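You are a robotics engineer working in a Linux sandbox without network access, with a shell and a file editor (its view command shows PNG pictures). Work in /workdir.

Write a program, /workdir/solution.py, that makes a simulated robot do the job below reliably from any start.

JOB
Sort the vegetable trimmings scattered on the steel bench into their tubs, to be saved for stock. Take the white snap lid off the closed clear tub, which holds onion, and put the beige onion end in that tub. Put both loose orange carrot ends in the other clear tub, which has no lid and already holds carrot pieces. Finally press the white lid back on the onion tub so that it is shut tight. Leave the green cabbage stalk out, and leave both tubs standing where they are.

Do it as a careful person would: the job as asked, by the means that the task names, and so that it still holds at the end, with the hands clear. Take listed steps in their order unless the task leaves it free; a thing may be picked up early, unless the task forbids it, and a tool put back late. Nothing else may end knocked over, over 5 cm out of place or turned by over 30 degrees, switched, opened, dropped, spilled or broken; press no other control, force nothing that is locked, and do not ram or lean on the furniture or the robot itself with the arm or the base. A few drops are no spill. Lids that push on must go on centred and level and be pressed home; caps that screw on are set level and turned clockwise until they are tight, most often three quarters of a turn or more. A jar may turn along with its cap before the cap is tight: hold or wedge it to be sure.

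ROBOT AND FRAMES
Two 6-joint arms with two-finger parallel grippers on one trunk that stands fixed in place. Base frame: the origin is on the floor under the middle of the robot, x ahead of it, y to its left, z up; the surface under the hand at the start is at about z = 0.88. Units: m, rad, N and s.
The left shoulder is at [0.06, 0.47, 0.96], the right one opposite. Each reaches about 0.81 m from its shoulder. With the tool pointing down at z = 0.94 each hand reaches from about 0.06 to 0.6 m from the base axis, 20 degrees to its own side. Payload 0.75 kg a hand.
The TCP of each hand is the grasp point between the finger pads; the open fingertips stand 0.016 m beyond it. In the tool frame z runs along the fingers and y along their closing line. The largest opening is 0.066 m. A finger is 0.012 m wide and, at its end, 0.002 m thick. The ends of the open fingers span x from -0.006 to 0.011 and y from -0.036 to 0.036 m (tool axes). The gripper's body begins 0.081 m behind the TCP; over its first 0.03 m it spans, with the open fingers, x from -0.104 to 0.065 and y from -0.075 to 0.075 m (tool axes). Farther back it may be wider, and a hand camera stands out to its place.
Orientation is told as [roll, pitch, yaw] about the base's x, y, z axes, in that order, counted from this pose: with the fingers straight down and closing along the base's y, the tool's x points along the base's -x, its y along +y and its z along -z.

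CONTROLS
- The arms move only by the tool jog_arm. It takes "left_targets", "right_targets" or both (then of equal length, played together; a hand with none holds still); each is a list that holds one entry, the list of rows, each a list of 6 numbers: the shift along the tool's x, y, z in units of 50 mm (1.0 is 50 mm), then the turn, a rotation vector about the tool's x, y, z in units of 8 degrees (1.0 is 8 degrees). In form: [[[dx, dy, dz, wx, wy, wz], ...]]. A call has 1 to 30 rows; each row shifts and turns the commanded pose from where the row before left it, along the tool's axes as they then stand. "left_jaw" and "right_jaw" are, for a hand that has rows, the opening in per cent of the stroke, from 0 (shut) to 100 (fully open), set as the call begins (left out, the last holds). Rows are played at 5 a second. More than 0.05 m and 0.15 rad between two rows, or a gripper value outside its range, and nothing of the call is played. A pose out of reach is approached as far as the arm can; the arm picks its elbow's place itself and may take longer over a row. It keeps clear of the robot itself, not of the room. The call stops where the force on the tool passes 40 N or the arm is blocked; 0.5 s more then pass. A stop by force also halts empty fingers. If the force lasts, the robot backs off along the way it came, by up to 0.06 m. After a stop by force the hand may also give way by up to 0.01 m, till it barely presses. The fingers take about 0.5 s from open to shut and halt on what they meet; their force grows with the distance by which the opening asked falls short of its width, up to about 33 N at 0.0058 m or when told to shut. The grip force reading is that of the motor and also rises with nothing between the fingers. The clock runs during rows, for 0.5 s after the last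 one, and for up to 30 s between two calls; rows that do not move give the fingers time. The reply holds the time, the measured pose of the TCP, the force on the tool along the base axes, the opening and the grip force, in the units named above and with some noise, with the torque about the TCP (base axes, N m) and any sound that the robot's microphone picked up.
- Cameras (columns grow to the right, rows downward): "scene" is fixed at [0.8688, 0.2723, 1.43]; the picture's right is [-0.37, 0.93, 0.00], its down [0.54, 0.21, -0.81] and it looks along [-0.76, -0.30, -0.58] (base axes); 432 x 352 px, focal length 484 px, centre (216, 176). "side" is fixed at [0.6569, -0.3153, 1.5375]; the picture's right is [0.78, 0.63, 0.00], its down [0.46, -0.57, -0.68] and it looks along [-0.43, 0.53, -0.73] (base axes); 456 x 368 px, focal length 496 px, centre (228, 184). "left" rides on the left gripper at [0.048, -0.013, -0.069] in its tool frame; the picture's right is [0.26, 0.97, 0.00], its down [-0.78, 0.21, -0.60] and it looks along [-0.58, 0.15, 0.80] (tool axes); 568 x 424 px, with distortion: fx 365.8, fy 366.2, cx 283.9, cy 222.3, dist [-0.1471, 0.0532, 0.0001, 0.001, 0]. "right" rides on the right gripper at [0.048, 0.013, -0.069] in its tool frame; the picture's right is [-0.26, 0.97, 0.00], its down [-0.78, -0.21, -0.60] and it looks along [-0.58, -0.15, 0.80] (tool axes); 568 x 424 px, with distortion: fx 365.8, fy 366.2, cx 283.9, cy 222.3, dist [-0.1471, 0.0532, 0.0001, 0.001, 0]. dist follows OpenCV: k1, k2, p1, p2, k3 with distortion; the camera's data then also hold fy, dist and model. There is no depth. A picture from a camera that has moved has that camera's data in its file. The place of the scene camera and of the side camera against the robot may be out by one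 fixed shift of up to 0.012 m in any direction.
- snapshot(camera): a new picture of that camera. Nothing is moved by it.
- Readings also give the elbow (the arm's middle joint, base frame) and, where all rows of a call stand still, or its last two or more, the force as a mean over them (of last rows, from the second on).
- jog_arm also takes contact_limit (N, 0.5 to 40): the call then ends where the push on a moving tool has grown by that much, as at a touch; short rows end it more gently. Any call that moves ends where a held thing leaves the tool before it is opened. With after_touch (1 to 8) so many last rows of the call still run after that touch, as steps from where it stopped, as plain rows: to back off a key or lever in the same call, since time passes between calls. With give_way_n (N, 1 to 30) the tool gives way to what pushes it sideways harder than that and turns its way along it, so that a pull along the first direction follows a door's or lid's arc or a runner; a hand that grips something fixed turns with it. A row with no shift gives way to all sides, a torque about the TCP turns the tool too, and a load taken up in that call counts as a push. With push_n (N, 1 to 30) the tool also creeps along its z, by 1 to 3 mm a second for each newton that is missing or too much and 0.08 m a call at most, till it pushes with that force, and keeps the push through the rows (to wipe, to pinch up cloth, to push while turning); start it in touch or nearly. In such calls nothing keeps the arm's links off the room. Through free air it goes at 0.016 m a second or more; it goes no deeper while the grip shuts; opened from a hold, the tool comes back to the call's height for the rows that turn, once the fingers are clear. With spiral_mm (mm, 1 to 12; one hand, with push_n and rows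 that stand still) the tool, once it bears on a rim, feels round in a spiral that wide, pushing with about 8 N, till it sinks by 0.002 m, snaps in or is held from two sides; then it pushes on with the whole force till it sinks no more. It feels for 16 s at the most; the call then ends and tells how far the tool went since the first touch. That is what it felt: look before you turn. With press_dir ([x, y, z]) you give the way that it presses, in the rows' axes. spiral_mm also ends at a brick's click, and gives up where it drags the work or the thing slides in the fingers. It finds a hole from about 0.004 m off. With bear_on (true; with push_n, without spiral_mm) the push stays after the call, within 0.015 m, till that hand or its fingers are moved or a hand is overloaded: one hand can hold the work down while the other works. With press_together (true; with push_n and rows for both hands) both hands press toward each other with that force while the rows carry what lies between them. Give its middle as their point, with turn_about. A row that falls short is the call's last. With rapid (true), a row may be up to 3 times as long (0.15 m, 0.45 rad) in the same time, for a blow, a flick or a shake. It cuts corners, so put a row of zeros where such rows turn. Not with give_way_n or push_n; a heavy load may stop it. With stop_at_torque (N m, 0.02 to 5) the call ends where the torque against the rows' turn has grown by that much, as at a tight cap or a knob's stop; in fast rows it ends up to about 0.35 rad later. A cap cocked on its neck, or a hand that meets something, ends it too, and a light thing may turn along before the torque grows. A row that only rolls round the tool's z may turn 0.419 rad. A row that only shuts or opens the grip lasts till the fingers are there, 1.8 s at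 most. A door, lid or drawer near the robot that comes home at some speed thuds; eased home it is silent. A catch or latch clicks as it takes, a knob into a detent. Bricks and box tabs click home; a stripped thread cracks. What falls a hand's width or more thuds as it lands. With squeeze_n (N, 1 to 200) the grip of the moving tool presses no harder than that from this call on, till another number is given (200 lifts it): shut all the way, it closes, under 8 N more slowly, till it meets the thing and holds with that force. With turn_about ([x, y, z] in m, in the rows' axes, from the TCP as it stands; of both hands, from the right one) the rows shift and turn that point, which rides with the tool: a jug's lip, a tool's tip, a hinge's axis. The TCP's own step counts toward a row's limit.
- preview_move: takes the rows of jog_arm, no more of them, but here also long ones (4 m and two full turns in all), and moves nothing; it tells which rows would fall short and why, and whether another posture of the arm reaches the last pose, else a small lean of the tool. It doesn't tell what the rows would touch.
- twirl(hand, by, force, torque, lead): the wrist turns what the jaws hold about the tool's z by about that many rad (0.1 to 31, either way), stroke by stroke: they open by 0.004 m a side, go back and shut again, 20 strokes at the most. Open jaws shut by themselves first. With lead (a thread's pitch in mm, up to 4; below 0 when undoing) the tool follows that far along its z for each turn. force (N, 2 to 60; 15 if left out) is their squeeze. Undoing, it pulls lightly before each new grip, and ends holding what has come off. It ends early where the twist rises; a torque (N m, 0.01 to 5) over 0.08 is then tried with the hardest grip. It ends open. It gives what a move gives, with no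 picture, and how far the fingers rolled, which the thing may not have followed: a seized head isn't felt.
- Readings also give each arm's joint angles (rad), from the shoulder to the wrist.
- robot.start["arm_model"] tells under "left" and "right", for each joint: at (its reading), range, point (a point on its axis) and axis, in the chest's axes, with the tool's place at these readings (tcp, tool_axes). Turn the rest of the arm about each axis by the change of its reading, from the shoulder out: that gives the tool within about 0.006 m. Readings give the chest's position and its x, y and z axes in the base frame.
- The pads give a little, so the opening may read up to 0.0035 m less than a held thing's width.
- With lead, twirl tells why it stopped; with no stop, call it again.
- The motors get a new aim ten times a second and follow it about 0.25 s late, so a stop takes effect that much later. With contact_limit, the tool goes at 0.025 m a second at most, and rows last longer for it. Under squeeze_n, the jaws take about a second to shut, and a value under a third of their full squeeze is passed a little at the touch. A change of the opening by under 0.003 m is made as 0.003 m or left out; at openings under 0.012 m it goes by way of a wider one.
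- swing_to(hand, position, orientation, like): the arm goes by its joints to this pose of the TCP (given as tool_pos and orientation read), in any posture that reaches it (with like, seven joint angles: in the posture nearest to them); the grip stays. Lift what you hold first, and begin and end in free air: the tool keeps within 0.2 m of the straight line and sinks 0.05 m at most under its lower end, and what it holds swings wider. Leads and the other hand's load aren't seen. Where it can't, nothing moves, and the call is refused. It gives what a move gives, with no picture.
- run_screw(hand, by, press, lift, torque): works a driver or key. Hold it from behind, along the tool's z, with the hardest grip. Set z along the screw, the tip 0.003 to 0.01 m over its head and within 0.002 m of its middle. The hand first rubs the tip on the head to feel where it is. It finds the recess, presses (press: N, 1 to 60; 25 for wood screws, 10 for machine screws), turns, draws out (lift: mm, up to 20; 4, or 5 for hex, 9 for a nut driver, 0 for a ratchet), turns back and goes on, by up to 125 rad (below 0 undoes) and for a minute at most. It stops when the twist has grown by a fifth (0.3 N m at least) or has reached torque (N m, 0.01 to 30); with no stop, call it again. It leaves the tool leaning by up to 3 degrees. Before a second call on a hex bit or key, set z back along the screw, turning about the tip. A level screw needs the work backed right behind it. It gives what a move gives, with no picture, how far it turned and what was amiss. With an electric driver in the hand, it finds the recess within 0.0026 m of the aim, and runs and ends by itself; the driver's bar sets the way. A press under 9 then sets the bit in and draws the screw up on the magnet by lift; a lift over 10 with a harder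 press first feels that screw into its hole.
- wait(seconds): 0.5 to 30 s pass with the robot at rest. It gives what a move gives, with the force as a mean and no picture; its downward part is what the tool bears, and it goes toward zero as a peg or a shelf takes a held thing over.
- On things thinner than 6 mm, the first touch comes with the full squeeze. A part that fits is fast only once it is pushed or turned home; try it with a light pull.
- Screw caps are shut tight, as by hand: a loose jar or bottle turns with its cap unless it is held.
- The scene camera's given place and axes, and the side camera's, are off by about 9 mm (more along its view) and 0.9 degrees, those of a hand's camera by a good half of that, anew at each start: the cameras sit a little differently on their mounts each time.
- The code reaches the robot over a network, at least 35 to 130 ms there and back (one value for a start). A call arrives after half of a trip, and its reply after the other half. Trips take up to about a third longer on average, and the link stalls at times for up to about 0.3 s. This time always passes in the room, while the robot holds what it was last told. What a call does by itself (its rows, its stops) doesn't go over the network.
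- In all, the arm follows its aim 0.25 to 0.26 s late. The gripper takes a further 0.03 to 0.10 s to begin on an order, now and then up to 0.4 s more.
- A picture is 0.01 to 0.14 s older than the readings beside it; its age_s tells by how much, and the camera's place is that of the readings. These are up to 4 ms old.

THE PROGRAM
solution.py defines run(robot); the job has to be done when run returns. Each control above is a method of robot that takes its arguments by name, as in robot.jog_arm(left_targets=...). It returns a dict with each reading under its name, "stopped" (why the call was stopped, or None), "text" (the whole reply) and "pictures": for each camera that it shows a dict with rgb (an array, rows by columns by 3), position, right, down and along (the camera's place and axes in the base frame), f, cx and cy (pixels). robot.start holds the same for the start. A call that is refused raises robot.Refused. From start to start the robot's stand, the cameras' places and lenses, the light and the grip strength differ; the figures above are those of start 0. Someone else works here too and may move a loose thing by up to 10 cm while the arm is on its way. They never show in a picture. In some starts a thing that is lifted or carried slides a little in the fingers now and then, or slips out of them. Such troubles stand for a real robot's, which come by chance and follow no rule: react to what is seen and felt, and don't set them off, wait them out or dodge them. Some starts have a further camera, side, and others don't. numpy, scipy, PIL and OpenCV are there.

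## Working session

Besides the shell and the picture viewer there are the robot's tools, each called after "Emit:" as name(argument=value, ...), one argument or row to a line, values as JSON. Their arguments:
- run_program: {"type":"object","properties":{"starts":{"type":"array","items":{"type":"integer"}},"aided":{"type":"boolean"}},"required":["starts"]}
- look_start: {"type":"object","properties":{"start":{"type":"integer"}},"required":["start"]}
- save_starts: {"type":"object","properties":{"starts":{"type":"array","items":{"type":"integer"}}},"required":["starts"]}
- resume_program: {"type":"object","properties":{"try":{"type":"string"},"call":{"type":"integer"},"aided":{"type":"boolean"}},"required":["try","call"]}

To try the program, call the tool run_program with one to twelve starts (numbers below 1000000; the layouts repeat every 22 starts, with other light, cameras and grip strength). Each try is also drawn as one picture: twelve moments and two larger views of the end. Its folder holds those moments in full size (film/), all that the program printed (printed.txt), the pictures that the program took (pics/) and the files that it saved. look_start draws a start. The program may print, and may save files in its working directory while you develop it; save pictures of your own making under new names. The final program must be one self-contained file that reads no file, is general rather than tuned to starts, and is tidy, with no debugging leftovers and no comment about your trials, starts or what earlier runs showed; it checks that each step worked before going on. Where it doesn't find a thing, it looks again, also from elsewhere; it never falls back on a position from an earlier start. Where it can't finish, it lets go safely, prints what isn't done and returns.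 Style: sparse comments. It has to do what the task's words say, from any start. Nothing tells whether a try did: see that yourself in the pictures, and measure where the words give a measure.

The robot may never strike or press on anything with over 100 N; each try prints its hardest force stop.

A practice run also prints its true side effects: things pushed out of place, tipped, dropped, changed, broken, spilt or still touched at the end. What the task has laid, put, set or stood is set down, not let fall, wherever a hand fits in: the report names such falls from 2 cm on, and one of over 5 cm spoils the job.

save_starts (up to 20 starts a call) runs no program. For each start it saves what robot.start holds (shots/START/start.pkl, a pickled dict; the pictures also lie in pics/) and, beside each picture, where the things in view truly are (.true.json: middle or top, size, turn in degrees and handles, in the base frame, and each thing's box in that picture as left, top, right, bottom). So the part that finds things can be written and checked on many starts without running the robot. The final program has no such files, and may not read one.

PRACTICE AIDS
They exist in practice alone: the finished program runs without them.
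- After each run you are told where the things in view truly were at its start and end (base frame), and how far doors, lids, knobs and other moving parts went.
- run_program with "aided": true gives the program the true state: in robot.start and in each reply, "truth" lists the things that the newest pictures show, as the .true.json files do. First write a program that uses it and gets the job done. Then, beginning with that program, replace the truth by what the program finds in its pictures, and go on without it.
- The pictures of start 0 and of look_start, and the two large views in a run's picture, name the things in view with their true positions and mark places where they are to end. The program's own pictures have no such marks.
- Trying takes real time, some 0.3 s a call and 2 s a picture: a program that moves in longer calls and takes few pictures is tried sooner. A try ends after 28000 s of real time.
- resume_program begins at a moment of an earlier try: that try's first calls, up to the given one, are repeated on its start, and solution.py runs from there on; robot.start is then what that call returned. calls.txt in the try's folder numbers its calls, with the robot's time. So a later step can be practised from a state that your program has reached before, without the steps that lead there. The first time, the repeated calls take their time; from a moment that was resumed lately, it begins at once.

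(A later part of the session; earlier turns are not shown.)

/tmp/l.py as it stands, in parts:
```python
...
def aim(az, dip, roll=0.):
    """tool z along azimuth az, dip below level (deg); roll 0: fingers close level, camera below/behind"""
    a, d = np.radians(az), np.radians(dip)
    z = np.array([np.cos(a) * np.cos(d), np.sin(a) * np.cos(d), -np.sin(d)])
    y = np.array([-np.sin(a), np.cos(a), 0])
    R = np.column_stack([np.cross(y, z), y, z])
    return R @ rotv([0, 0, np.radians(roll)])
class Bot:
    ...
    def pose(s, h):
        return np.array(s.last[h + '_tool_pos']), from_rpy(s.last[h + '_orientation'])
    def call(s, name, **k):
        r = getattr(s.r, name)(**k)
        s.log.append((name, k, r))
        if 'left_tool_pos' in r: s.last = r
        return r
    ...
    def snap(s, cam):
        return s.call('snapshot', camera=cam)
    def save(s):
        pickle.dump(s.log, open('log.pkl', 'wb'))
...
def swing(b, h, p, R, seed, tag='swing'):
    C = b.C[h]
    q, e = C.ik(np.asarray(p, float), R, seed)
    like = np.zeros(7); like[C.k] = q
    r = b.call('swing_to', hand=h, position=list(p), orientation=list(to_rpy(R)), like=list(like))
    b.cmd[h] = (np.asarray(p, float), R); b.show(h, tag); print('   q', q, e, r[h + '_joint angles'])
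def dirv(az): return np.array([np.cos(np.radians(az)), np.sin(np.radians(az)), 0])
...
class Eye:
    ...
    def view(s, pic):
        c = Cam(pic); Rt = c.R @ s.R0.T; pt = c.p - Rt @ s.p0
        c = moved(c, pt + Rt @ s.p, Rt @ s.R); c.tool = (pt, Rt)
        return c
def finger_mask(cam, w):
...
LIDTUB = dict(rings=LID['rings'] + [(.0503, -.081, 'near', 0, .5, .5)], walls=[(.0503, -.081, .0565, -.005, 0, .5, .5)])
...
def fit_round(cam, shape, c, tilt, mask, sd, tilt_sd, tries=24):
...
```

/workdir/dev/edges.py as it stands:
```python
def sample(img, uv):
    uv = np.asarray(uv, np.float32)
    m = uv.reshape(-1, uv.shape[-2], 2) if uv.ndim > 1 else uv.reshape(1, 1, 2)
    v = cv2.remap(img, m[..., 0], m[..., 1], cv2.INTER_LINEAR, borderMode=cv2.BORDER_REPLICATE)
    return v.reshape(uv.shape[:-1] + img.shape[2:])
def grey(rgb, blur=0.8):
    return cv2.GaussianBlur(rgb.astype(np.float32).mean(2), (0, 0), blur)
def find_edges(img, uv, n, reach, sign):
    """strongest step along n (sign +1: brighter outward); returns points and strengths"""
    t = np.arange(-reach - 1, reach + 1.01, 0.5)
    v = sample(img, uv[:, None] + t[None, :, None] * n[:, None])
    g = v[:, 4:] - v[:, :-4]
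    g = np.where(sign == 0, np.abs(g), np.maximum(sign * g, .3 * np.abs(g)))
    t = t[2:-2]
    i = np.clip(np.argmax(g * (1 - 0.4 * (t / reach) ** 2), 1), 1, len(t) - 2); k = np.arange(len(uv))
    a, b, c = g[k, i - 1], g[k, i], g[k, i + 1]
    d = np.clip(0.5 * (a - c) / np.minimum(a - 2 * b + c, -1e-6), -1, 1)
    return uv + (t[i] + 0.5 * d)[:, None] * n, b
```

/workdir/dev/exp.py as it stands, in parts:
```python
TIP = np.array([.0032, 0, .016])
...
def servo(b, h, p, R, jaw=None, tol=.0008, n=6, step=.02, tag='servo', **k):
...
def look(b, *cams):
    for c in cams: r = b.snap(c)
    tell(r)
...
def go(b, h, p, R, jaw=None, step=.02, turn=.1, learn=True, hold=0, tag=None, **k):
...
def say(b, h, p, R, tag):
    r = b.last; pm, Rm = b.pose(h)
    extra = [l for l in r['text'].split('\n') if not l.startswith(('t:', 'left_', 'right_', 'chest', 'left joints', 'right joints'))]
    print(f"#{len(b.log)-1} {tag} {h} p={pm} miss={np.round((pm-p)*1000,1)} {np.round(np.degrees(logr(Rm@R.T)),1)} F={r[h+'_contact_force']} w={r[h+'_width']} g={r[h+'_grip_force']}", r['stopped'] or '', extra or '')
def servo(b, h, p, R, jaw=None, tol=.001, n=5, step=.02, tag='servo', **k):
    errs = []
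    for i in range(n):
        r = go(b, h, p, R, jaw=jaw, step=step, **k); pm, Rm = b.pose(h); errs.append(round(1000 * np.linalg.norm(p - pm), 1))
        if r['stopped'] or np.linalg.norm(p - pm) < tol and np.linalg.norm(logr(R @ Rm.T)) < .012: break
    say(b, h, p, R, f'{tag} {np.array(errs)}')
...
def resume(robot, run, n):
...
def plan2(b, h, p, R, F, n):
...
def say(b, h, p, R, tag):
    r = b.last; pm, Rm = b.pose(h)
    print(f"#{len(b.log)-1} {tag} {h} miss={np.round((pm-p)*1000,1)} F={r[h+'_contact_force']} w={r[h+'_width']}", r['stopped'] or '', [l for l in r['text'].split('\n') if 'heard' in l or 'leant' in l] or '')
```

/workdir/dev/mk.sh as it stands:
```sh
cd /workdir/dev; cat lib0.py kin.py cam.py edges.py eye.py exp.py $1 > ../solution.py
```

```bash
cd /workdir/dev && cat eye.py exp.py
```

```text
def finger_outline(w):
    P, D, O = [], [], []
    for s in (-1, 1):
        A, B = np.array([-.0017, s * w / 2, .016]), np.array([.0082, s * w / 2, .016])
        B2 = B + [0, s * .002, 0]
        for a, b, n in ((A, B, 8), (A, A + .025 * np.array([-.343, s * .09, -1]), 12), (B2, B2 + .022 * np.array([.209, s * .41, -1]), 12)):
            P += list(a + (b - a) * np.linspace(.12, .87, n)[:, None]); D += [unit(b - a)] * n
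            O += [[.002, s * (w / 2 + .002), .006]] * n
    return np.array(P), np.array(D), np.array(O)
def image_normals(cam, P, D, inside):
    uv = cam.project(P); t = cam.project(P + D * 1e-4) - uv
    n = np.c_[-t[:, 1], t[:, 0]]; n /= np.linalg.norm(n, axis=1, keepdims=True) + 1e-12
    return uv, n * np.where(((uv - cam.project(inside)) * n).sum(1) < 0, -1, 1)[:, None]
import copy, itertools
def moved(cam, p, R):
    c = copy.copy(cam); c.p, c.R = p, R; return c
class Eye:
    def __init__(s, h, pic, rd):
        c = Cam(pic); Rt = from_rpy(rd[h + '_orientation'])
        s.p0, s.R0 = Rt.T @ (c.p - rd[h + '_tool_pos']), Rt.T @ c.R
        P, D, O = finger_outline(rd[h + '_width'])
        g = grey(c.rgb); lg = np.log(g + 8)
        at = lambda x: moved(c, s.p0 + x[:3], rotv(x[3:]) @ s.R0)
        x = np.zeros(6); n = image_normals(at(x), P, D, O)[1]
        G = np.array(list(itertools.product(*[np.arange(-.0135, .0136, .0015)] * 3)))
        U = at(x).project(P[None] - G[:, None])
        x[:3] = G[np.argmax(np.clip(sample(lg, U + 4 * n) - sample(lg, U - 4 * n), -.5, .8).mean(1))]
        for reach in (8, 4, 3):
            uv, n = image_normals(at(x), P, D, O); e, k = find_edges(g, uv, n, reach, 1)
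            f = lambda x: np.r_[((at(x).project(P) - e) * n).sum(1) * (k > 8) / .3, x / np.r_[[.006] * 3, [.005] * 3]]
            r = least_squares(f, x, loss='soft_l1', x_scale=.005); x = r.x
        s.good = np.mean((np.abs(r.fun[:len(P)]) < 3) & (k > 8)); s.x = x
        s.p, s.R = at(x).p, at(x).R
    def view(s, pic):
        c = Cam(pic); Rt = c.R @ s.R0.T; pt = c.p - Rt @ s.p0
        c = moved(c, pt + Rt @ s.p, Rt @ s.R); c.tool = (pt, Rt)
        return c
def finger_mask(cam, w):
    pt, Rt = cam.tool; m = np.zeros(cam.rgb.shape[:2], np.uint8)
    for s in (-1, 1):
        for L0, L1 in ((0, .025), (.025, .05), (.05, .062)):
            P = [[x, s * (w / 2 + y), .017 - L] for L in (L0, L1) for x, y in ((-.003 - .35 * L, .09 * L - .001), (.009 + .25 * L, .09 * L - .001), (.009 + .25 * L, .003 + .45 * L), (-.003 - .35 * L, .003 + .45 * L))]
            P = pt + np.array(P) @ Rt.T
            c = (P - cam.p) @ cam.R; ok = np.hypot(c[:, 0], c[:, 1]) < 2.5 * c[:, 2]
            if ok.sum() > 2: cv2.fillConvexPoly(m, cv2.convexHull(np.clip(cam.project(P[ok]), -3000, 3000).astype(np.int32)), 1)
    return m
def ring_outline(cam, c, N, rings, n=90):
    """silhouette samples of a solid of revolution: rings = [(r, h, which)], which: 'far', 'near' or 'all'"""
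    a = np.linspace(0, 2 * np.pi, n, endpoint=False)
    E = np.c_[np.cos(a), np.sin(a), 0 * a]; T = np.c_[-np.sin(a), np.cos(a), 0 * a]
    eye = (cam.p - c) @ N; P, D, O = [], [], []
    for r, h, which in rings:
        facing = (E @ eye - r) / np.linalg.norm(eye)
        if which == 'auto': which = 'far' if (eye[2] > h) == (h > 0) else 'near'
        k = facing > .03 if which == 'near' else facing < -.03 if which == 'far' else facing < 9
        P += list(E[k] * r + [0, 0, h]); D += list(T[k])
    return np.array(P), np.array(D)
def fit_lid(cam, c, tilt, mask=None, tilt_sd=.1, sd=.03, reaches=(12, 6, 3, 2), rings=((.0605, .005, 'auto'), (.061, -.005, 'auto')), extra=None):
    g = grey(cam.rgb); x = np.r_[c, tilt]; x0 = x.copy(); H, W = g.shape
    for reach in reaches:
        N = rotv([x[3], x[4], 0]); P, D = ring_outline(cam, x[:3], N, rings)
        uv, n = image_normals(cam, x[:3] + P @ N.T, D @ N.T, x[None, :3])
        e, k = find_edges(g, uv, n, reach, -1)
        ok = (k > 6) & (e[:, 0] > 3) & (e[:, 1] > 3) & (e[:, 0] < W - 4) & (e[:, 1] < H - 4)
        if mask is not None: ok &= sample(mask, e) == 0
        f = lambda x: np.r_[((cam.project(x[:3] + P[ok] @ rotv([x[3], x[4], 0]).T) - e[ok]) * n[ok]).sum(1) / .5, (x - x0) / np.r_[[sd] * 3, [tilt_sd] * 2]]
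        r = least_squares(f, x, loss='cauchy', f_scale=max(1, reach / 2), x_scale=[.001] * 3 + [.02] * 2); x = r.x
    return x, np.abs(r.fun[:-5]) / 2, e[ok]
# rings: radius, height, side, sign (-1: darker outward, 0: either), weight in the search, weight in the fit
LID = dict(rings=[(.0605, .005, 'far', -1, 1., 1.), (.061, -.005, 'near', -1, 1., 1.), (.0605, .0045, 'near', -1, .6, 0.)], walls=[])
LIDTUB = dict(rings=LID['rings'] + [(.0503, -.081, 'near', 0, .5, .5)], walls=[(.0503, -.081, .0565, -.005, 0, .5, .5)])
def outline(cam, c, N, shape, n=72):
    a = np.linspace(0, 2 * np.pi, n, endpoint=False)
    E = np.c_[np.cos(a), np.sin(a), 0 * a]; T = np.c_[-np.sin(a), np.cos(a), 0 * a]
    eye = (cam.p - c) @ N; P, D, O, A = [], [], [], []
    for r, h, side, *attr in shape['rings']:
        facing = (E @ eye - r) / np.linalg.norm(eye)
        k = facing > .03 if side == 'near' else facing < -.03 if side == 'far' else facing < 9
        if side == 'far' and eye[2] < h + .002: continue
        P += list(E[k] * r + [0, 0, h]); D += list(T[k]); A += [attr] * k.sum()
        O += list(E[k] * r + [0, 0, 0]) if side == 'near' and h < 0 else [[0, 0, h + .004 * (side == 'near') - .004 * (side == 'far')]] * k.sum()
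    for r0, h0, r1, h1, *attr in shape['walls']:
        cosine = (r0 + (r1 - r0) * (eye[2] - h0) / (h1 - h0)) / np.hypot(*eye[:2])
        if abs(cosine) < .95:
            for b in np.arctan2(eye[1], eye[0]) + np.arccos(cosine) * np.array([-1, 1]):
                e = np.array([np.cos(b), np.sin(b), 0]); lo, hi = e * r0 + [0, 0, h0], e * r1 + [0, 0, h1]
                for t in np.linspace(.08, .8, 9):
                    P.append(lo + (hi - lo) * t); D.append(unit(hi - lo)); O.append([0, 0, P[-1][2]]); A.append(attr)
    P = np.array(P); uv, nn = image_normals(cam, c + P @ N.T, np.array(D) @ N.T, c + np.array(O) @ N.T)
    return P, uv, nn, np.array(A)
def tilted(t): return Rot.from_rotvec(np.concatenate([t, 0 * t[..., :1]], -1)).as_matrix()
def fit_round(cam, shape, c, tilt, mask, sd, tilt_sd, tries=24):
    rng = np.random.default_rng(0)
    x0 = np.r_[c, tilt]; S0 = np.r_[np.ones(3) * sd, tilt_sd, tilt_sd]
    lum = np.log(cam.rgb.astype(np.float32).mean(2) + 20); sharp = cv2.GaussianBlur(lum, (0, 0), .8)
    free = cv2.erode((mask == 0).astype(np.uint8), np.ones((5, 5)), borderValue=0, borderType=cv2.BORDER_CONSTANT).astype(np.float32)
    def place(X, P): return cam.project(X[:, None, :3] + np.einsum('nij,pj->npi', tilted(X[:, 3:]), P))
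    def score(X, P, n, A, img, k):
        U = place(X, P); d = (sample(img, U + k * n) - sample(img, U - k * n)) / .07
        v = np.where(A[:, 0] == 0, np.tanh(np.abs(d) * 1.5), np.maximum(np.tanh(A[:, 0] * d), .5 * np.tanh(np.abs(d))))
        seen = sample(free, U)
        return (v * seen + .45 * (1 - seen)) @ A[:, 1] - .5 * (((X - x0) / S0) ** 2).sum(1)
    def settle(x, reaches, col):
        P, uv, n, A = outline(cam, x[:3], tilted(x[3:]), shape)
        for reach in reaches:
            U = place(x + np.r_[np.zeros((1, 5)), np.diag(S0) * .01], P)
            J = ((U[1:] - U[0]) * n).sum(2).T * 100
            e, k = find_edges(sharp, U[0], n, reach, A[:, :1] * (reach > 2.5)); r = ((e - U[0]) * n).sum(1)
            seen = (sample(free, U[0]) > .99) & (A[:, col] > 0); w0 = seen * A[:, col] * np.clip(k / .05, 0, 1); d = np.zeros(5)
            for s in (reach, reach / 2, reach / 4):
                w = w0 / (1 + ((r - J @ d) / s) ** 2) / max(.6, reach / 4) ** 2
                d = np.linalg.solve(J.T @ (J * w[:, None]) + np.eye(5), J.T @ (w * r) + (x0 - x) / S0)
            x = x + d * S0
        good = seen & (np.abs(r - J @ d) < .8) & (k > .015)
        return x, good.sum() / max(seen.sum(), 1), good.sum(), score(x[None], P, n, A, sharp, 1.2)[0]
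    P, uv, n, A = outline(cam, x0[:3], tilted(x0[3:]), shape)
    X = x0 + rng.standard_normal((3000, 5)) * S0; X[0] = x0
    X = X[np.argsort(-score(X, P, n, A, cv2.GaussianBlur(lum, (0, 0), 3), 5))[:tries]]
    best = max((settle(x, (12, 8, 5, 3, 3), 1) for x in np.r_[x0[None], X]), key=lambda f: f[3])
    return settle(best[0], (3, 2, 2), 2)
TIP = np.array([.0032, 0, .016])
def boot(robot, pkl='/workdir/shots/0/start.pkl'):
    b = Bot(robot)
    st = robot.start if 'arm_model' in robot.start and 'left' in robot.start['pictures'] and robot.start['t'] == 0 else pickle.load(open(pkl, 'rb'))
    b.st = st; b.C = chains(st); b.E = {h: Eye(h, st['pictures'][h], st) for h in ('left', 'right')}
    return b
def servo(b, h, p, R, jaw=None, tol=.0008, n=6, step=.02, tag='servo', **k):
    show = b.show; b.show = lambda *a: None
    for i in range(n):
        pm, Rm = b.pose(h); pc, Rc = b.cmd[h]
        if i and np.linalg.norm(p - pm) < tol and np.linalg.norm(logr(R @ Rm.T)) < .012: break
        r = b.move(h, pc + p - pm, R @ Rm.T @ Rc, jaw=jaw, step=step, **k)
        if r['stopped']: break
    b.show = show; pm, Rm = b.pose(h)
    b.show(h, f'{tag} n={i} miss={np.round((pm-p)*1000,1)} {np.round(np.degrees(logr(Rm@R.T)),1)}')
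def see_lid(b, h, c, tilt=(0, 0), sd=.012, tilt_sd=.05, shape=None):
    r = b.snap(h); cam = b.E[h].view(r['pictures'][h])
    x, fr, ng, sc = fit_round(cam, shape or LIDTUB, c, tilt, finger_mask(cam, b.last[h + '_width']), sd, tilt_sd)
    pt, Rt = cam.tool
    print('   lid', x[:3], np.round(np.degrees(x[3:]), 1), 'in tool', np.round(((x[:3] - pt) @ Rt - TIP) * 1000, 1), ng, round(fr, 2))
    tell(r)
    return x[:3], x[3:]
def tell(r):
    print('   truth', [(t['name'][5:], t['centre'], t['tilt'], t['yaw']) for t in r.get('truth', []) if t['name'].startswith('food') and t['centre'][1] < .15])
def look(b, *cams):
    for c in cams: r = b.snap(c)
    tell(r)
def rim_pose(c, tilt, az, r, dz=0., dip=0., roll=90):
    N = rotv([*tilt, 0]); R = N @ aim(az, dip, roll)
    return c + N @ (-dirv(az) * r + [0, 0, dz]) - R @ TIP, R
LAG = np.array([[4, -4], [36, 4], [15, -3], [6, -5], [12, -2], [5, -5]]) / 1000.
def qnow(b, h):
    C = b.C[h]; return C.ik(*b.pose(h), np.array(b.last[h + '_joint angles'])[C.k], margin=-.1)[0]
def plan(b, h, p, R, step, turn, hold=0):
    C = b.C[h]; q = qnow(b, h); p0, Ra = b.pose(h); w = logr(Ra.T @ R)
    if not hasattr(b, 'lag'): b.lag = {k: LAG.copy() for k in b.C}
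    lag = q - C.ik(*b.cmd[h], q, margin=-.1)[0]; way = np.zeros(6, int); ref = q.copy()
    n = int(max(1, np.ceil(np.linalg.norm(p - p0) / step), np.ceil(np.linalg.norm(w) / turn)))
    Q = []
    for i in range(1, n + 1):
        q = C.ik(p0 + (p - p0) * i / n, Ra @ rotv(w * i / n), q)[0]; Q.append(q)
    rows = []; pc, Rc = b.cmd[h]
    for i, q in enumerate(Q):
        d = q - ref; d = np.where(np.abs(d) > .0008, d, Q[min(i + 3, n - 1)] - ref); k = np.abs(d) > .0008
        way[k] = np.sign(d[k]); ref = np.where(np.abs(q - ref) > .0008, q, ref)
        lag = np.where(way > 0, b.lag[h][:, 1], np.where(way < 0, b.lag[h][:, 0], lag))
        pn, Rn = C.fk(q - lag)[:2]
        m = int(max(1, np.ceil(np.linalg.norm(pn - pc) / .048), np.ceil(np.linalg.norm(logr(Rc.T @ Rn)) / .145)))
        wv = logr(Rc.T @ Rn) / m
        for j in range(m): rows.append(list((Rc @ rotv(wv * j)).T @ (pn - pc) / m / .05) + list(np.degrees(wv) / 8))
        pc, Rc = pn, Rn
    return rows + [[0.] * 6] * hold, (pc, Rc), way
def go(b, h, p, R, jaw=None, step=.02, turn=.1, learn=True, hold=0, tag=None, **k):
    rows, cmd, way = plan(b, h, p, R, step, turn, hold)
    while rows:
        a = {h + '_targets': [rows[:30]]}
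        if jaw is not None: a[h + '_jaw'] = jaw
        r = b.call('jog_arm', **a, **k); rows = rows[30:]
        if r['stopped']: break
    b.cmd[h] = b.pose(h) if r['stopped'] else cmd
    if learn and not r['stopped']:
        q = qnow(b, h); dq = q - b.C[h].ik(*cmd, q, margin=-.1)[0]
        for j in np.nonzero(way)[0]: b.lag[h][j, int(way[j] > 0)] = dq[j]
    if tag: say(b, h, p, R, tag)
    return r
def say(b, h, p, R, tag):
    r = b.last; pm, Rm = b.pose(h)
    extra = [l for l in r['text'].split('\n') if not l.startswith(('t:', 'left_', 'right_', 'chest', 'left joints', 'right joints'))]
    print(f"#{len(b.log)-1} {tag} {h} p={pm} miss={np.round((pm-p)*1000,1)} {np.round(np.degrees(logr(Rm@R.T)),1)} F={r[h+'_contact_force']} w={r[h+'_width']} g={r[h+'_grip_force']}", r['stopped'] or '', extra or '')
def servo(b, h, p, R, jaw=None, tol=.001, n=5, step=.02, tag='servo', **k):
    errs = []
    for i in range(n):
        r = go(b, h, p, R, jaw=jaw, step=step, **k); pm, Rm = b.pose(h); errs.append(round(1000 * np.linalg.norm(p - pm), 1))
        if r['stopped'] or np.linalg.norm(p - pm) < tol and np.linalg.norm(logr(R @ Rm.T)) < .012: break
    say(b, h, p, R, f'{tag} {np.array(errs)}')
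NEAR = dict(sd=.003, tilt_sd=.015)
def about(p, R, pt, w):
    Q = rotv(w); return pt + Q @ (p - pt), Q @ R
def pinch(b, c, az=38, h='right', r=.057):
    d = dirv(az)
    swing(b, h, c - d * 0.14 + [0, 0, 0.11], aim(az, 12, 90), [.9, 0, 2, 0, -.6, 1.57])
    c, t = see_lid(b, h, c)
    servo(b, h, *rim_pose(c, t, az, .095, .035), jaw=60, n=2)
    c, t = see_lid(b, h, c, t, **NEAR)
    servo(b, h, *rim_pose(c, t, az, .075), jaw=35, n=3)
    servo(b, h, *rim_pose(c, t, az, r), step=.004, n=2)
    b.move(h, jaw=0, hold=6)
    look(b, h)
    return c, t
import glob
def resume(robot, run, n):
    L = pickle.load(open(glob.glob(f'/workdir/runs/{run}*/log.pkl')[0], 'rb'))[:n + 1]
    b = Bot.__new__(Bot); b.r = robot; b.log = L; st = b.st = L[0][2]
    b.C = chains(st); b.E = {h: Eye(h, st['pictures'][h], st) for h in ('left', 'right')}
    b.last = st; b.cmd = {h: b.pose(h) for h in b.C}; b.lag = {k: LAG.copy() for k in b.C}
    for name, k, r in L[1:]:
        if 'left_tool_pos' in r: b.last = r
        for h in b.C:
            if name == 'swing_to' and k['hand'] == h: b.cmd[h] = np.array(k['position']), from_rpy(k['orientation'])
            elif name == 'jog_arm' and h + '_targets' in k:
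                p, R = b.cmd[h]
                for row in k[h + '_targets'][0]:
                    p = p + R @ np.array(row[:3]) * .05; R = R @ rotv(np.radians(np.array(row[3:]) * 8))
                b.cmd[h] = b.pose(h) if r['stopped'] else (p, R)
    return b
def see2(b, h, c, sd=.012, tilt_sd=.06, shape=None):
    """c in the hand's own frame; updates b.Q[h] (true = Q @ read)"""
    if not hasattr(b, 'Q'): b.Q = {k: np.eye(3) for k in b.C}
    r = b.snap(h); cam = b.E[h].view(r['pictures'][h]); pt, Rt = cam.tool; Q = b.Q[h]
    tip = pt + Rt @ TIP
    cam = moved(cam, tip + Q @ (cam.p - tip), Q @ cam.R); cam.tool = (tip + Q @ (pt - tip), Q @ Rt)
    x, fr, ng, sc = fit_round(cam, shape or LIDTUB, c, (0, 0), finger_mask(cam, b.last[h + '_width']), sd, tilt_sd)
    N = tilted(x[3:]); b.Q[h] = N.T @ Q; c = tip + N.T @ (x[:3] - tip)
    print('   lid', c, 'Q', np.round(np.degrees(logr(b.Q[h])), 1), 'tip rel', np.round((tip - c) * 1000, 1), ng, round(fr, 2))
    tell(r)
    return c
def tp(b, h, tip, R):
    R = b.Q[h].T @ R if hasattr(b, 'Q') else R
    return tip - R @ TIP, R
def lean(b, h, base, F, M=(0, 0, 0), K=np.array([150, 215, 215, 150, 150, 60.])):
    C = b.C[h]; q = C.ik(*base, qnow(b, h), margin=-.1)[0]; J = C.fk(qnow(b, h))[2]
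    return C.fk(q + J.T @ np.r_[F, M] / K)[:2]
def both(b, tl, tr, n=5, tag='both', hold=0, **k):
    a = {}
    for h, t in (('left', tl), ('right', tr)):
        a[h + '_targets'] = [b.rows(h, *t, n=n) + [[0.] * 6] * hold]; b.cmd[h] = t
    r = b.call('jog_arm', **a, **k)
    for h in b.C:
        b.show(h, tag)
        if r['stopped']: b.cmd[h] = b.pose(h)
    return r
ROLL = dict(left=-90, right=90)
SEED = [.5, .5, 1.6, 1.7, 1.1, -.6]
def low(b, h): return TIP + [0, -np.sign(ROLL[h]) * .033, 0]
def lowpose(b, h, c, az, r, dz, dip):
    R = b.Q[h].T @ aim(az, dip, ROLL[h])
    return c - dirv(az) * r + [0, 0, dz] - R @ low(b, h), R
def see3(b, h, c, sd=.012, tilt_sd=.06, shape=None, learn=True):
    r = b.snap(h); cam = b.E[h].view(r['pictures'][h]); pt, Rt = cam.tool; Q = b.Q[h]
    tip = pt + Rt @ low(b, h)
    cam = moved(cam, tip + Q @ (cam.p - tip), Q @ cam.R); cam.tool = (tip + Q @ (pt - tip), Q @ Rt)
    x, fr, ng, sc = fit_round(cam, shape or LIDTUB, c, (0, 0), finger_mask(cam, b.last[h + '_width']), sd, tilt_sd)
    N = tilted(x[3:]); c = tip + N.T @ (x[:3] - tip)
    if learn: b.Q[h] = N.T @ Q
    d = (tip - c) * 1000
    print('   ', h, 'lid', c, 'Q', np.round(np.degrees(logr(b.Q[h])), 1), 'tilt', np.round(np.degrees(x[3:]), 1), f'tip r={np.hypot(d[0], d[1]):.1f} ang={np.degrees(np.arctan2(d[1], d[0])):.0f} dz={d[2]:.1f}', ng, round(fr, 2))
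    tell(r)
    return c
def tell(r):
    print('    truth', [(t['name'][5:], t['centre'], t['tilt'], t['yaw']) for t in r.get('truth', []) if t['name'].startswith('food') and t['centre'][1] < .15])
def resume2(robot, run, n):
    b = resume(robot, run, n)
    c, b.Q, b.lag = pickle.load(open(glob.glob(f'/workdir/runs/{run}*/state.pkl')[0], 'rb'))
    return b, c
def go2(b, T, n=4, tag='go2', **k):
    a = {}; P = {}
    for h in T:
        p0, Ra = b.pose(h); p, R = T[h]
        P[h] = plan(b, h, p, R, max(np.linalg.norm(p - p0), 1e-6) / (n - .01), 9)
    m = max(len(P[h][0]) for h in T)
    for h in T: a[h + '_targets'] = [P[h][0] + [[0.] * 6] * (m - len(P[h][0]))]; b.cmd[h] = P[h][1]
    r = b.call('jog_arm', **a, **k)
    for h in T:
        say(b, h, *T[h], tag)
        if r['stopped']: b.cmd[h] = b.pose(h)
def tips(b, c):
    for h in b.C:
        p, R = b.pose(h); d = (p + R @ low(b, h) - c[h]) * 1000
        print('     ', h, 'tip', d.round(1), 'r', np.hypot(*d[:2]).round(1), 'dip', np.degrees(np.arcsin(-(b.Q[h] @ R)[2, 2])).round(1), 'F', b.last[h + '_contact_force'], 'T', b.last[h + '_ft_torque'], 'w', b.last[h + '_width'])
def note(r):
    print('      text:', r['stopped'], [l for l in r['text'].split('\n') if not l.startswith(('t:', 'left_', 'right_', 'chest', 'left joints', 'right joints'))])
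KJ = np.array([120, 230, 230, 70, 60, 30.])
def plan2(b, h, p, R, F, n):
    C = b.C[h]; q = qnow(b, h); p0, Ra = b.pose(h); w = logr(Ra.T @ R)
    if not hasattr(b, 'load'): b.load = {k: np.zeros(3) for k in b.C}
    def give(q, F):
        _, R, J, _ = C.fk(q); return J.T @ np.r_[F, np.cross(R @ low(b, h), F)] / KJ
    F0 = b.load[h]
    lag = q - C.ik(*b.cmd[h], q, margin=-.1)[0] + give(q, F0); way = np.zeros(6, int); ref = q.copy()
    Q = []
    for i in range(1, n + 1):
        q = C.ik(p0 + (p - p0) * i / n, Ra @ rotv(w * i / n), q)[0]; Q.append(q)
    rows = []; pc, Rc = b.cmd[h]
    for i, q in enumerate(Q):
        d = q - ref; d = np.where(np.abs(d) > .0015, d, Q[min(i + 3, n - 1)] - ref); k = np.abs(d) > .0015
        way[k] = np.sign(d[k]); ref = np.where(np.abs(q - ref) > .0015, q, ref)
        lag = np.where(way > 0, b.lag[h][:, 1], np.where(way < 0, b.lag[h][:, 0], lag))
        pn, Rn = C.fk(q - lag + give(q, F0 + (F - F0) * (i + 1) / n))[:2]
        rows.append(list(Rc.T @ (pn - pc) / .05) + list(np.degrees(logr(Rc.T @ Rn)) / 8))
        pc, Rc = pn, Rn
    b.load[h] = F; b.cmd[h] = pc, Rc
    return rows
def squeeze(b, c, AZ, H, dip, dz, n=3, hold=0):
    r = np.mean([(c[h] - b.pose(h)[0] - b.pose(h)[1] @ low(b, h)) @ dirv(AZ[h]) for h in AZ])
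    a = {h + '_targets': [plan2(b, h, *lowpose(b, h, c[h], AZ[h], r, dz, dip), dirv(AZ[h]) * H, n) + [[0.] * 6] * hold] for h in AZ}
    r = b.call('jog_arm', **a)
    s = f'#{len(b.log)-1} H={H} dip={dip}'
    for h in AZ:
        if r['stopped']: b.cmd[h] = b.pose(h); b.load[h] = np.zeros(3)
        p, R = b.pose(h); d = (p + R @ low(b, h) - c[h]) * 1000
        s += f" | r={-d @ dirv(AZ[h]):.1f} t={d @ dirv(AZ[h] + 90):.1f} z={d[2]:.1f} dip={np.degrees(np.arcsin(-(b.Q[h] @ R)[2, 2])):.1f} F={r[h + '_contact_force']}"
    print(s, r['stopped'] or '', [l for l in r['text'].split('\n') if 'heard' in l or 'leant' in l] or '')
    return 'pop' in r['text']
def low(b, h): return TIP + [0, -np.sign(ROLL[h]) * b.last[h + '_width'] / 2, 0]
def tell(r):
    print('    truth', [(t['name'][5:], t['centre'], t['tilt']) for t in r.get('truth', []) if t['name'].startswith('food') and t['centre'][1] < .15])
def say(b, h, p, R, tag):
    r = b.last; pm, Rm = b.pose(h)
    print(f"#{len(b.log)-1} {tag} {h} miss={np.round((pm-p)*1000,1)} F={r[h+'_contact_force']} w={r[h+'_width']}", r['stopped'] or '', [l for l in r['text'].split('\n') if 'heard' in l or 'leant' in l] or '')
```

```bash
cd /workdir/dev && cat e9.py e10.py e11.py mont.py; cat /tmp/t5.py /tmp/t6.py
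```

```text
def run(robot):
    b = boot(robot); b.Q = {k: np.eye(3) for k in b.C}
    c0 = np.array(thing(robot.start, 'food tub lid')[0]['centre'])
    AZ = dict(left=-80, right=100); c = {}; D = 14
    for h in ('right', 'left'):
        swing(b, h, *lowpose(b, h, c0, AZ[h], .11, .06, 20), SEED)
        c[h] = see3(b, h, c0, .015, .08)
        servo(b, h, *lowpose(b, h, c[h], AZ[h], .085, .015, D), n=1)
        c[h] = see3(b, h, c[h], .005, .03)
        servo(b, h, *lowpose(b, h, c[h], AZ[h], .072, -.010, D), n=2)
        c[h] = see3(b, h, c[h], .003, .015)
    for h in ('right', 'left'):
        servo(b, h, *lowpose(b, h, c[h], AZ[h], .0585, -.010, D), n=3, step=.005)
    for i in range(2): go2(b, {h: lowpose(b, h, c[h], AZ[h], .0585, .001, D) for h in AZ})
    tips(b, c)
    for h in AZ: see3(b, h, c[h] + [0, 0, .005], .003, .03, learn=False)
    pickle.dump((c, b.Q, b.lag), open('state.pkl', 'wb'))
    print('CALL', len(b.log) - 1)
    K = np.array([100, 215, 215, 60, 60, 30.]); base = dict(b.cmd)
    def cmdq(h): return b.C[h].ik(*b.cmd[h], qnow(b, h), margin=-.1)[0]
    q0 = {h: qnow(b, h) for h in AZ}; qb = {h: cmdq(h) for h in AZ}
    for H in (5, 10, 15, 20, 25, 15, 5):
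        T = {}
        for h in AZ:
            p, R, J, _ = b.C[h].fk(q0[h]); F = dirv(AZ[h]) * H
            T[h] = b.C[h].fk(qb[h] + J.T @ np.r_[F, np.cross(R @ low(b, h), F)] / K)[:2]
        both(b, T['left'], T['right'], n=3, hold=2, tag=f'H{H}'); tips(b, c)
        for h in AZ: print('      ', h, 'moved', ((qnow(b, h) - q0[h]) * 1000).round(1), 'cmd-q', ((cmdq(h) - qnow(b, h)) * 1000).round(1))
    look(b, 'scene')
    b.save()
def run(robot):
    b = resume(robot, '016', 32)
    b.show = lambda h, tag='': say(b, h, *b.cmd[h], tag)
    c, b.Q, _ = pickle.load(open('/workdir/runs/014_start0/state.pkl', 'rb'))
    AZ = dict(left=-80, right=100); h = 'right'; d = dirv(100)
    go2(b, {h: lowpose(b, h, c[h], AZ[h], .052, .035, 6) for h in AZ}, n=6)
    look(b, 'right')
    Z = [[[0.] * 6] * 3]
    b.call('jog_arm', left_targets=Z, right_targets=Z, left_jaw=35, right_jaw=35)
    look(b, 'right')
    b.move('right', jaw=0, hold=3)
    look(b, 'right')
    p, R = b.pose('left'); go(b, 'left', p + d * .03 + [0, 0, -.005], R, step=.008, tag='left out')
    look(b, 'right', 'left')
    go(b, 'left', p + d * .06 + [0, 0, .08], R, jaw=100, tag='left up')
    r = b.snap('left'); tell(r)
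    lid = np.array(thing(r, 'food tub lid')[0]['centre']); tub = np.array([t['centre'] for t in thing(r, 'food tub') if t['centre'][1] < .15][0]) + [0, 0, .04]
    print('CALL', len(b.log) - 1)
    p, R = b.pose(h); off = c[h] - [.45, -.02, .961]; lid = lid + off; tub = tub + off
    v = R.T @ (lid - p); print('lid in tool', v * 1000)
    def at(c, dip):
        Q = b.Q[h].T @ aim(100, dip, 90); return c - Q @ v, Q
    servo(b, h, *at(tub + d * .005 + [0, 0, .03], 10), n=2); look(b, 'right')
    servo(b, h, *at(tub + d * .005 + [0, 0, .010], 10), n=2, step=.005); look(b, 'right', 'left')
    servo(b, h, *at(tub - d * .003 + [0, 0, .010], 10), n=2, step=.003); look(b, 'right', 'left')
    b.move(h, jaw=22, hold=3); look(b, 'right')
    p, R = b.pose(h); go(b, h, p - d * .03, R, step=.003, tag='out'); look(b, 'right', 'left')
    b.save()
def run(robot):
    b = boot(robot); b.Q = {k: np.eye(3) for k in b.C}
    c0 = np.array(thing(robot.start, 'food tub lid')[0]['centre']) if thing(robot.start, 'food tub lid') else np.array([.41, 0, .961])
    for h, s in (('left', -1), ('right', 1)):
        other = 'right' if h == 'left' else 'left'
        swing(b, other, np.array([.25, s * .35, 1.15]), aim(0, 90), [.5, 0, 1.2, 0, 1.9, .5])
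        for az, dip, roll, back, up in ((50, 80, 0, .11, .10), (50, 65, 45, .06, .10), (50, 65, 90, .05, .10), (50, 65, -60, .06, .10), (90, 60, 0, .06, .10), (15, 55, 0, .06, .10), (90, 35, 90, .10, .08), (90, 14, 90, .10, .06), (10, 20, 90, .11, .07)):
            R = aim(s * az, dip, s * roll); p = c0 - dirv(s * az) * back + [0, 0, up]
            rad = 50
            seed = SEED if dip < 40 and az > 50 else [.9, .2, 1.8, -1.6, .8, 2.9] if dip < 40 else [.8, .4, 1, 0, 1.5, 0]
            q, e = b.C[h].ik(p, R, seed)
            if e > 1e-3: print('skip', az, dip, roll); continue
            try: swing(b, h, p, R, q)
            except robot.Refused as x: print(x); continue
            look(b, h)
    b.save()
import sys, glob, os
from PIL import Image, ImageDraw
run=sorted(glob.glob(f'/workdir/runs/{sys.argv[1]}*'))[-1]
cols=int(sys.argv[2]); sc=float(sys.argv[3]); sel=sys.argv[4:]
fs=sorted(glob.glob(run+'/pics/*.png'))
if sel and sel[0].startswith('>'): fs=[f for f in fs if int(os.path.basename(f)[:3])>int(sel[0][1:])]; sel=sel[1:]
if sel and sel[0].startswith('<'): fs=[f for f in fs if int(os.path.basename(f)[:3])<int(sel[0][1:])]; sel=sel[1:]
if sel and sel[0].startswith('-'): fs=fs[int(sel[0]):]; sel=sel[1:]
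if sel: fs=[f for f in fs if any(s in os.path.basename(f) for s in sel)]
W,H=int(568*sc),int(424*sc)
M=Image.new('RGB',(W*cols,H*((len(fs)+cols-1)//cols)))
for k,f in enumerate(fs):
    im=Image.open(f).convert('RGB'); r=min(W/im.width,H/im.height); im=im.resize((int(im.width*r),int(im.height*r)),Image.LANCZOS)
    ImageDraw.Draw(im).text((3,3),os.path.basename(f)[:-4],fill=(255,255,0)); M.paste(im,(k%cols*W,k//cols*H))
M.save('/tmp/v.png'); print(run,len(fs))
exec(open('/tmp/l.py').read())
import sys
from multiprocessing import Pool
def work(run):
    L=pickle.load(open(f'/workdir/runs/{run}/log.pkl','rb')); st=L[0][2]; C=chains(st); E={h:Eye(h,st['pictures'][h],st) for h in C}
    out=[]; last=st; ims=[]
    for name,k,r in L[1:]:
        if 'left_tool_pos' in r: last=r
        if name=='snapshot' and k['camera'] in C:
            h=k['camera']; cam=E[h].view(r['pictures'][h]); t=thing(r,'food tub lid')
            if not t: continue
            c=np.array(t[0]['centre']); pt,Rt=cam.tool
            x,fr,ng,sc=fit_round(cam,LIDTUB,c,(0,0),finger_mask(cam,last[h+'_width']),.015,.07)
            q=C[h].ik(pt,Rt,np.array(last[h+'_joint angles'])[C[h].k],margin=-.1)[0]
            out.append(dict(h=h,q=q,v=Rt.T@(x[:3]-pt),n=Rt.T@tilted(x[3:])[:,2],c=c,fr=fr,ng=ng))
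            im=cam.rgb.copy(); P,uv,nn,A=outline(cam,x[:3],tilted(x[3:]),LIDTUB)
            for u in uv: cv2.circle(im,tuple(np.round(u).astype(int)),2,(255,0,0),-1)
            cv2.putText(im,f'{h} {fr:.2f} {ng}',(5,25),0,.8,(255,255,0),2); ims.append(cv2.resize(im,None,fx=.6,fy=.6,interpolation=cv2.INTER_AREA))
    while len(ims)%4: ims.append(ims[0]*0)
    cv2.imwrite(f'/tmp/{run}.png',np.vstack([np.hstack(ims[i:i+4]) for i in range(0,len(ims),4)])[...,::-1])
    return run,C,out
if __name__=='__main__':
    R=Pool(4).map(work,sys.argv[1:]); pickle.dump(R,open('/tmp/cal.pkl','wb'))
exec(open('/tmp/l.py').read())
D=pickle.load(open('/tmp/cal.pkl','rb'))
def grav(C,q):
    p,R,J,P=C.fk(q); A=J[3:].T; t=np.zeros(6)
    for j in range(1,6):
        pts=[(p-R[:,2]*.11-R[:,0]*.01,.9)]+([((P[2]+P[4])/2,.9)] if j<3 else [])+([((P[1]+P[2])/2,.8)] if j<2 else [])
        t[j]=sum(m*np.cross(x-P[j],[0,0,-9.8])@A[j] for x,m in pts)
    return t
for h in ('left','right'):
  S=[(C[h],[dict(o,g=grav(C[h],o['q'])) for o in out if o['h']==h and o['fr']>.5]) for run,C,out in D]
  for name,sd in (('none',[0]*17),('cam',[.01]*3+[.03]*3+[0]*11),('scale',[0]*6+[.05]+[0]*10),('sag',[0]*7+[.02]*5+[0]*5),('lash',[0]*12+[.03]*5),('all',[.01]*3+[.03]*3+[.05]+[.02]*5+[.03]*5)):
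    sd=np.array(sd)+1e-9
    def f(X):
        g=X[:17]*sd; r=[]
        for i,(C,O) in enumerate(S):
            x=X[17+6*i:23+6*i]*.03
            for o in O:
                dq=x+np.r_[0,g[7:12]]*o['g']+np.r_[0,g[12:17]]*np.tanh(o['g']/.05)
                p,R=C.fk(o['q']+dq)[:2]; cp=np.array([.048,0,-.069]); v=cp+g[:3]+rotv(g[3:6])@(o['v']-cp)*(1+g[6])
                r+=list((p+R@v-o['c'])*1000)+list(np.degrees((R@rotv(g[3:6])@o['n'])[:2])*1.5)
        return np.r_[r,X]
    X=least_squares(f,np.zeros(17+6*len(S)),loss='soft_l1').x; r=f(X)[:-len(X)].reshape(-1,5); g=X[:17]*sd
    print(h,name,np.sqrt((r**2).mean(0)).round(2),'cam',(g[:3]*1000).round(1),np.degrees(g[3:6]).round(1),'sc',g[6].round(3),'sag',(g[7:12]*1000).round(1),'lash',np.degrees(g[12:]).round(1))
```

View /workdir/start0/pics/000_scene.png

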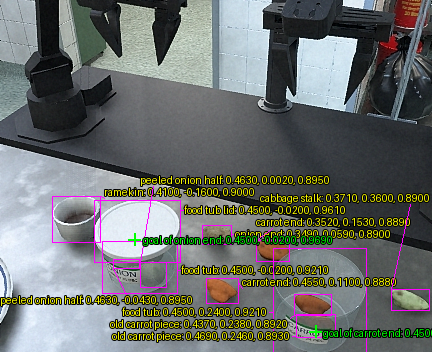

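View /workdir/start0/pics/000_left.png

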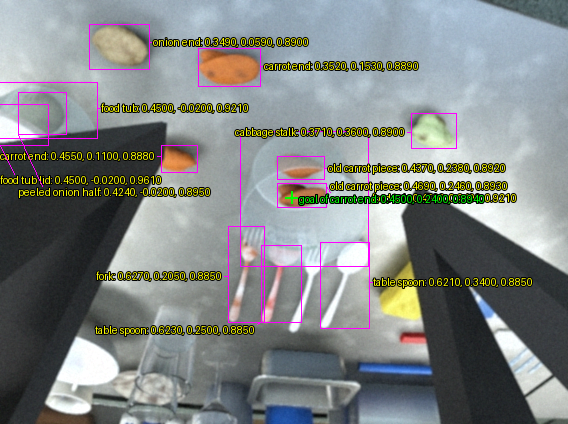

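```bash
cd /workdir && cat runs/019_start0/printed.txt | cut -c1-260; tail -30 runs/019_start0/calls.txt | cut -c1-150; cat /tmp/l.py | head -5; ls /tmp/*.py
```

```text
#33 go2 left miss=[ 0.9  2.5 -3. ] F=[2.2, -3.2, 5.2] w=0.066  
#33 go2 right miss=[-0.1 -1.2 -3.2] F=[4.3, 2.4, 4.7] w=0.066  
    truth [('tub', [0.453, -0.019, 0.921], 0), ('tub lid', [0.451, -0.019, 0.998], 1)]
    truth [('tub', [0.453, -0.019, 0.921], 0), ('tub lid', [0.45, -0.017, 1.018], 0)]
#37  right miss=[-0.9  0.9 -6. ] F=[-2.3, -0.2, 3.1] w=0.0086  
    truth [('tub', [0.453, -0.019, 0.921], 0), ('tub lid', [0.45, -0.016, 1.021], 4)]
#39 left out left miss=[ 0.5 -0.2 -6.4] F=[16.7, -10.6, -5.1] w=0.0234  
    truth [('tub', [0.453, -0.019, 0.921], 0), ('tub lid', [0.45, -0.016, 1.017], 7)]
#42 left up left miss=[-1.1 -0.2  0. ] F=[-0.6, -1.1, -8.9] w=0.0657  
    truth [('tub', [0.453, -0.019, 0.921], 0), ('tub lid', [0.45, -0.016, 1.017], 7)]
CALL 43
lid in tool [ 2.4122 -1.2311 70.0383]
#45 servo [3.6 1.6] right miss=[ 0.7  1.1 -1. ] F=[-18.4, -8.1, 0.6] w=0.0083  
    truth [('tub', [0.453, -0.019, 0.921], 0), ('tub lid', [0.453, -0.013, 0.99], 11)]
#48 servo [1.1 1.9] right miss=[ 0.6  0.1 -1.8] F=[15.3, 5.7, -0.2] w=0.0083  
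    truth [('tub', [0.453, -0.019, 0.921], 0), ('tub lid', [0.452, -0.014, 0.97], 10)]
#52 servo [2.2 2.4] right miss=[ 1.6 -1.4  1.2] F=[-7.2, -1.9, -0.4] w=0.0083  
    truth [('tub', [0.454, -0.026, 0.921], 0), ('tub lid', [0.455, -0.023, 0.973], 10)]
#55  right miss=[ -0.3   0.3 -25.8] F=[-3.3, 0.1, -5.6] w=0.0142  
    truth [('tub', [0.454, -0.026, 0.921], 0), ('tub lid', [0.455, -0.023, 0.971], 10)]
#57 out right miss=[-0.4  1.7 -3. ] F=[18.9, 8.0, -5.9] w=0.0142  
    truth [('tub', [0.453, -0.026, 0.921], 0), ('tub lid', [0.454, -0.026, 0.962], 0)]
30 25.2 s jog_arm
31 26.3 s jog_arm
32 27.7 s jog_arm
33 29.6 s jog_arm
34 29.6 s snapshot
35 31.2 s jog_arm
36 31.2 s snapshot
37 32.8 s jog_arm
38 32.9 s snapshot
39 34.2 s jog_arm
40 34.3 s snapshot
41 34.3 s snapshot
42 35.9 s jog_arm
43 35.9 s snapshot
44 36.9 s jog_arm
45 37.7 s jog_arm
46 37.7 s snapshot
47 39.1 s jog_arm
48 39.8 s jog_arm
49 40.0 s snapshot
50 40.1 s snapshot
51 41.4 s jog_arm
52 42.1 s jog_arm
53 42.2 s snapshot
54 42.2 s snapshot
55 43.6 s jog_arm
56 43.7 s snapshot
57 46.2 s jog_arm
58 46.3 s snapshot
59 46.4 s snapshot
import numpy as np, cv2, pickle, time
from scipy.spatial.transform import Rotation as Rot
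from scipy.optimize import least_squares
np.set_printoptions(precision=4, suppress=True, linewidth=200)
R0 = np.diag([-1., 1., -1.])
/tmp/fing.py
/tmp/l.py
/tmp/t1.py
/tmp/t2.py
/tmp/t3.py
/tmp/t4.py
/tmp/t5.py
/tmp/t6.py
```

```bash
cd /workdir/dev && cat > e12.py <<'EOF'
def run(robot):
    b = resume(robot, '019', 59)
    b.show = lambda h, tag='': say(b, h, *b.cmd[h], tag)
    c, b.Q, _ = pickle.load(open('/workdir/runs/014_start0/state.pkl', 'rb'))
    h = 'right'; d = dirv(100)
    p, R = b.pose(h); go(b, h, p - d * .02 + [0, 0, .08], R, jaw=0, tag='up')
    p, R = b.pose('left'); go(b, 'left', p + d * .05 + [0, 0, .03], R, tag='up')
    lid = np.array([.454, -.026, .962]); R = aim(50, 75, 0)
    swing(b, h, lid + [0, 0, .10] - R @ TIP, R, [.8, .4, 1, 0, 1.5, 0])
    r = b.snap(h); cam = b.E[h].view(r['pictures'][h])
    x, fr, ng, sc = fit_round(cam, LIDTUB, lid, (0, 0), finger_mask(cam, 0), .012, .05); print(x, fr, ng)
    top = x[:3] + [0, 0, .005]
    servo(b, h, top + [0, 0, .02] - R @ TIP, R, n=2); look(b, h, 'left')
    servo(b, h, top + [0, 0, .002] - R @ TIP, R, n=2, step=.005); look(b, h, 'left')
    for F in (3, 6, 9, 12, 15, 18, 21, 24, 27, 30, 33):
        pm = b.pose(h)[0]; tgt = top - R @ TIP; tgt[2] = pm[2] - .0005
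        rows = plan2(b, h, tgt, R, np.array([0, 0, -F]), 2)
        r = b.call('jog_arm', right_targets=[rows + [[0.] * 6]]); say(b, h, top - R @ TIP, R, f'F{F}')
        if r['stopped'] or 'heard' in r['text']: print(r['text'][-300:]); break
    look(b, h, 'left')
    p, R = b.pose(h); rows = plan2(b, h, p + [0, 0, .03], R, np.zeros(3), 4); b.call('jog_arm', right_targets=[rows]); look(b, h, 'left', 'scene')
    b.save()
EOF
sh mk.sh e12.py
```

```text
(no output)
```

Emit:
resume_program(
  try="019_start0",
  call=59,
  aided=true,
)

```text
start 0: the program crashed; ended at 49 s after 3 calls; force stops 0; side effects: none; picture: runs/020_start0/film.png
truly, at the start (base frame, m): food tub middle [0.45, -0.02, 0.921], turned 90.0 degrees; onion end middle [0.349, 0.059, 0.89], turned 90.0 degrees; carrot end middle [0.352, 0.153, 0.889], turned 91.0 degrees; food tub middle [0.45, 0.24, 0.921], turned 90.0 degrees; carrot end middle [0.455, 0.11, 0.888], turned 91.0 degrees; food tub lid middle [0.45, -0.02, 0.961], turned 90.0 degrees; old carrot piece middle [0.437, 0.238, 0.892], turned 101.0 degrees; ramekin middle [0.41, -0.16, 0.9], turned 90.0 degrees; peeled onion half middle [0.424, -0.02, 0.895], turned 90.0 degrees; old carrot piece middle [0.469, 0.246, 0.893], turned 101.0 degrees; cabbage stalk middle [0.371, 0.36, 0.89], turned 90.0 degrees; peeled onion half middle [0.463, -0.043, 0.895], turned 90.0 degrees; peeled onion half middle [0.463, 0.002, 0.895], turned 90.0 degrees; table spoon middle [0.623, 0.25, 0.885], turned -179.0 degrees; fork middle [0.627, 0.205, 0.885], turned 178.0 degrees; table spoon middle [0.621, 0.34, 0.885], turned -177.0 degrees
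truly, at the end (base frame, m): food tub middle [0.453, -0.026, 0.921], turned 88.0 degrees; onion end middle [0.349, 0.059, 0.89], turned 90.0 degrees; carrot end middle [0.352, 0.153, 0.889], turned 91.0 degrees; food tub middle [0.45, 0.243, 0.921], turned 90.0 degrees; carrot end middle [0.455, 0.11, 0.888], turned 91.0 degrees; food tub lid middle [0.454, -0.026, 0.962], turned 88.0 degrees; ramekin middle [0.41, -0.16, 0.9], turned 90.0 degrees; peeled onion half middle [0.462, -0.051, 0.895], turned 95.0 degrees; peeled onion half middle [0.428, -0.029, 0.895], turned 74.0 degrees; peeled onion half middle [0.466, -0.01, 0.895], turned 81.0 degrees; old carrot piece middle [0.437, 0.241, 0.892], turned 101.0 degrees; old carrot piece middle [0.468, 0.248, 0.893], turned 101.0 degrees; dinner plate middle [0.65, -0.26, 0.892], turned 90.0 degrees; fork middle [0.627, 0.205, 0.885], turned 178.0 degrees; table spoon middle [0.623, 0.25, 0.885], turned -179.0 degrees; cabbage stalk middle [0.371, 0.36, 0.89], turned 90.0 degrees
#60 up right miss=[-0.1 -0.5 -7.2] F=[-1.7, 0.2, -9.1] w=0.0  
#61 up left miss=[ 2.2 -0.6 -3.6] F=[16.5, -7.4, 1.7] w=0.0657  
Traceback (most recent call last):
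  File "solution.py", line 472, in run
    swing(b, h, lid + [0, 0, .10] - R @ TIP, R, [.8, .4, 1, 0, 1.5, 0])
    ~~~~~^^^^^^^^^^^^^^^^^^^^^^^^^^^^^^^^^^^^^^^^^^^^^^^^^^^^^^^^^^^^^^
  File "solution.py", line 94, in swing
    r = b.call('swing_to', hand=h, position=list(p), orientation=list(to_rpy(R)), like=list(like))
  File "solution.py", line 27, in call
    r = getattr(s.r, name)(**k)
Refused: it found no way there; nothing moved
```

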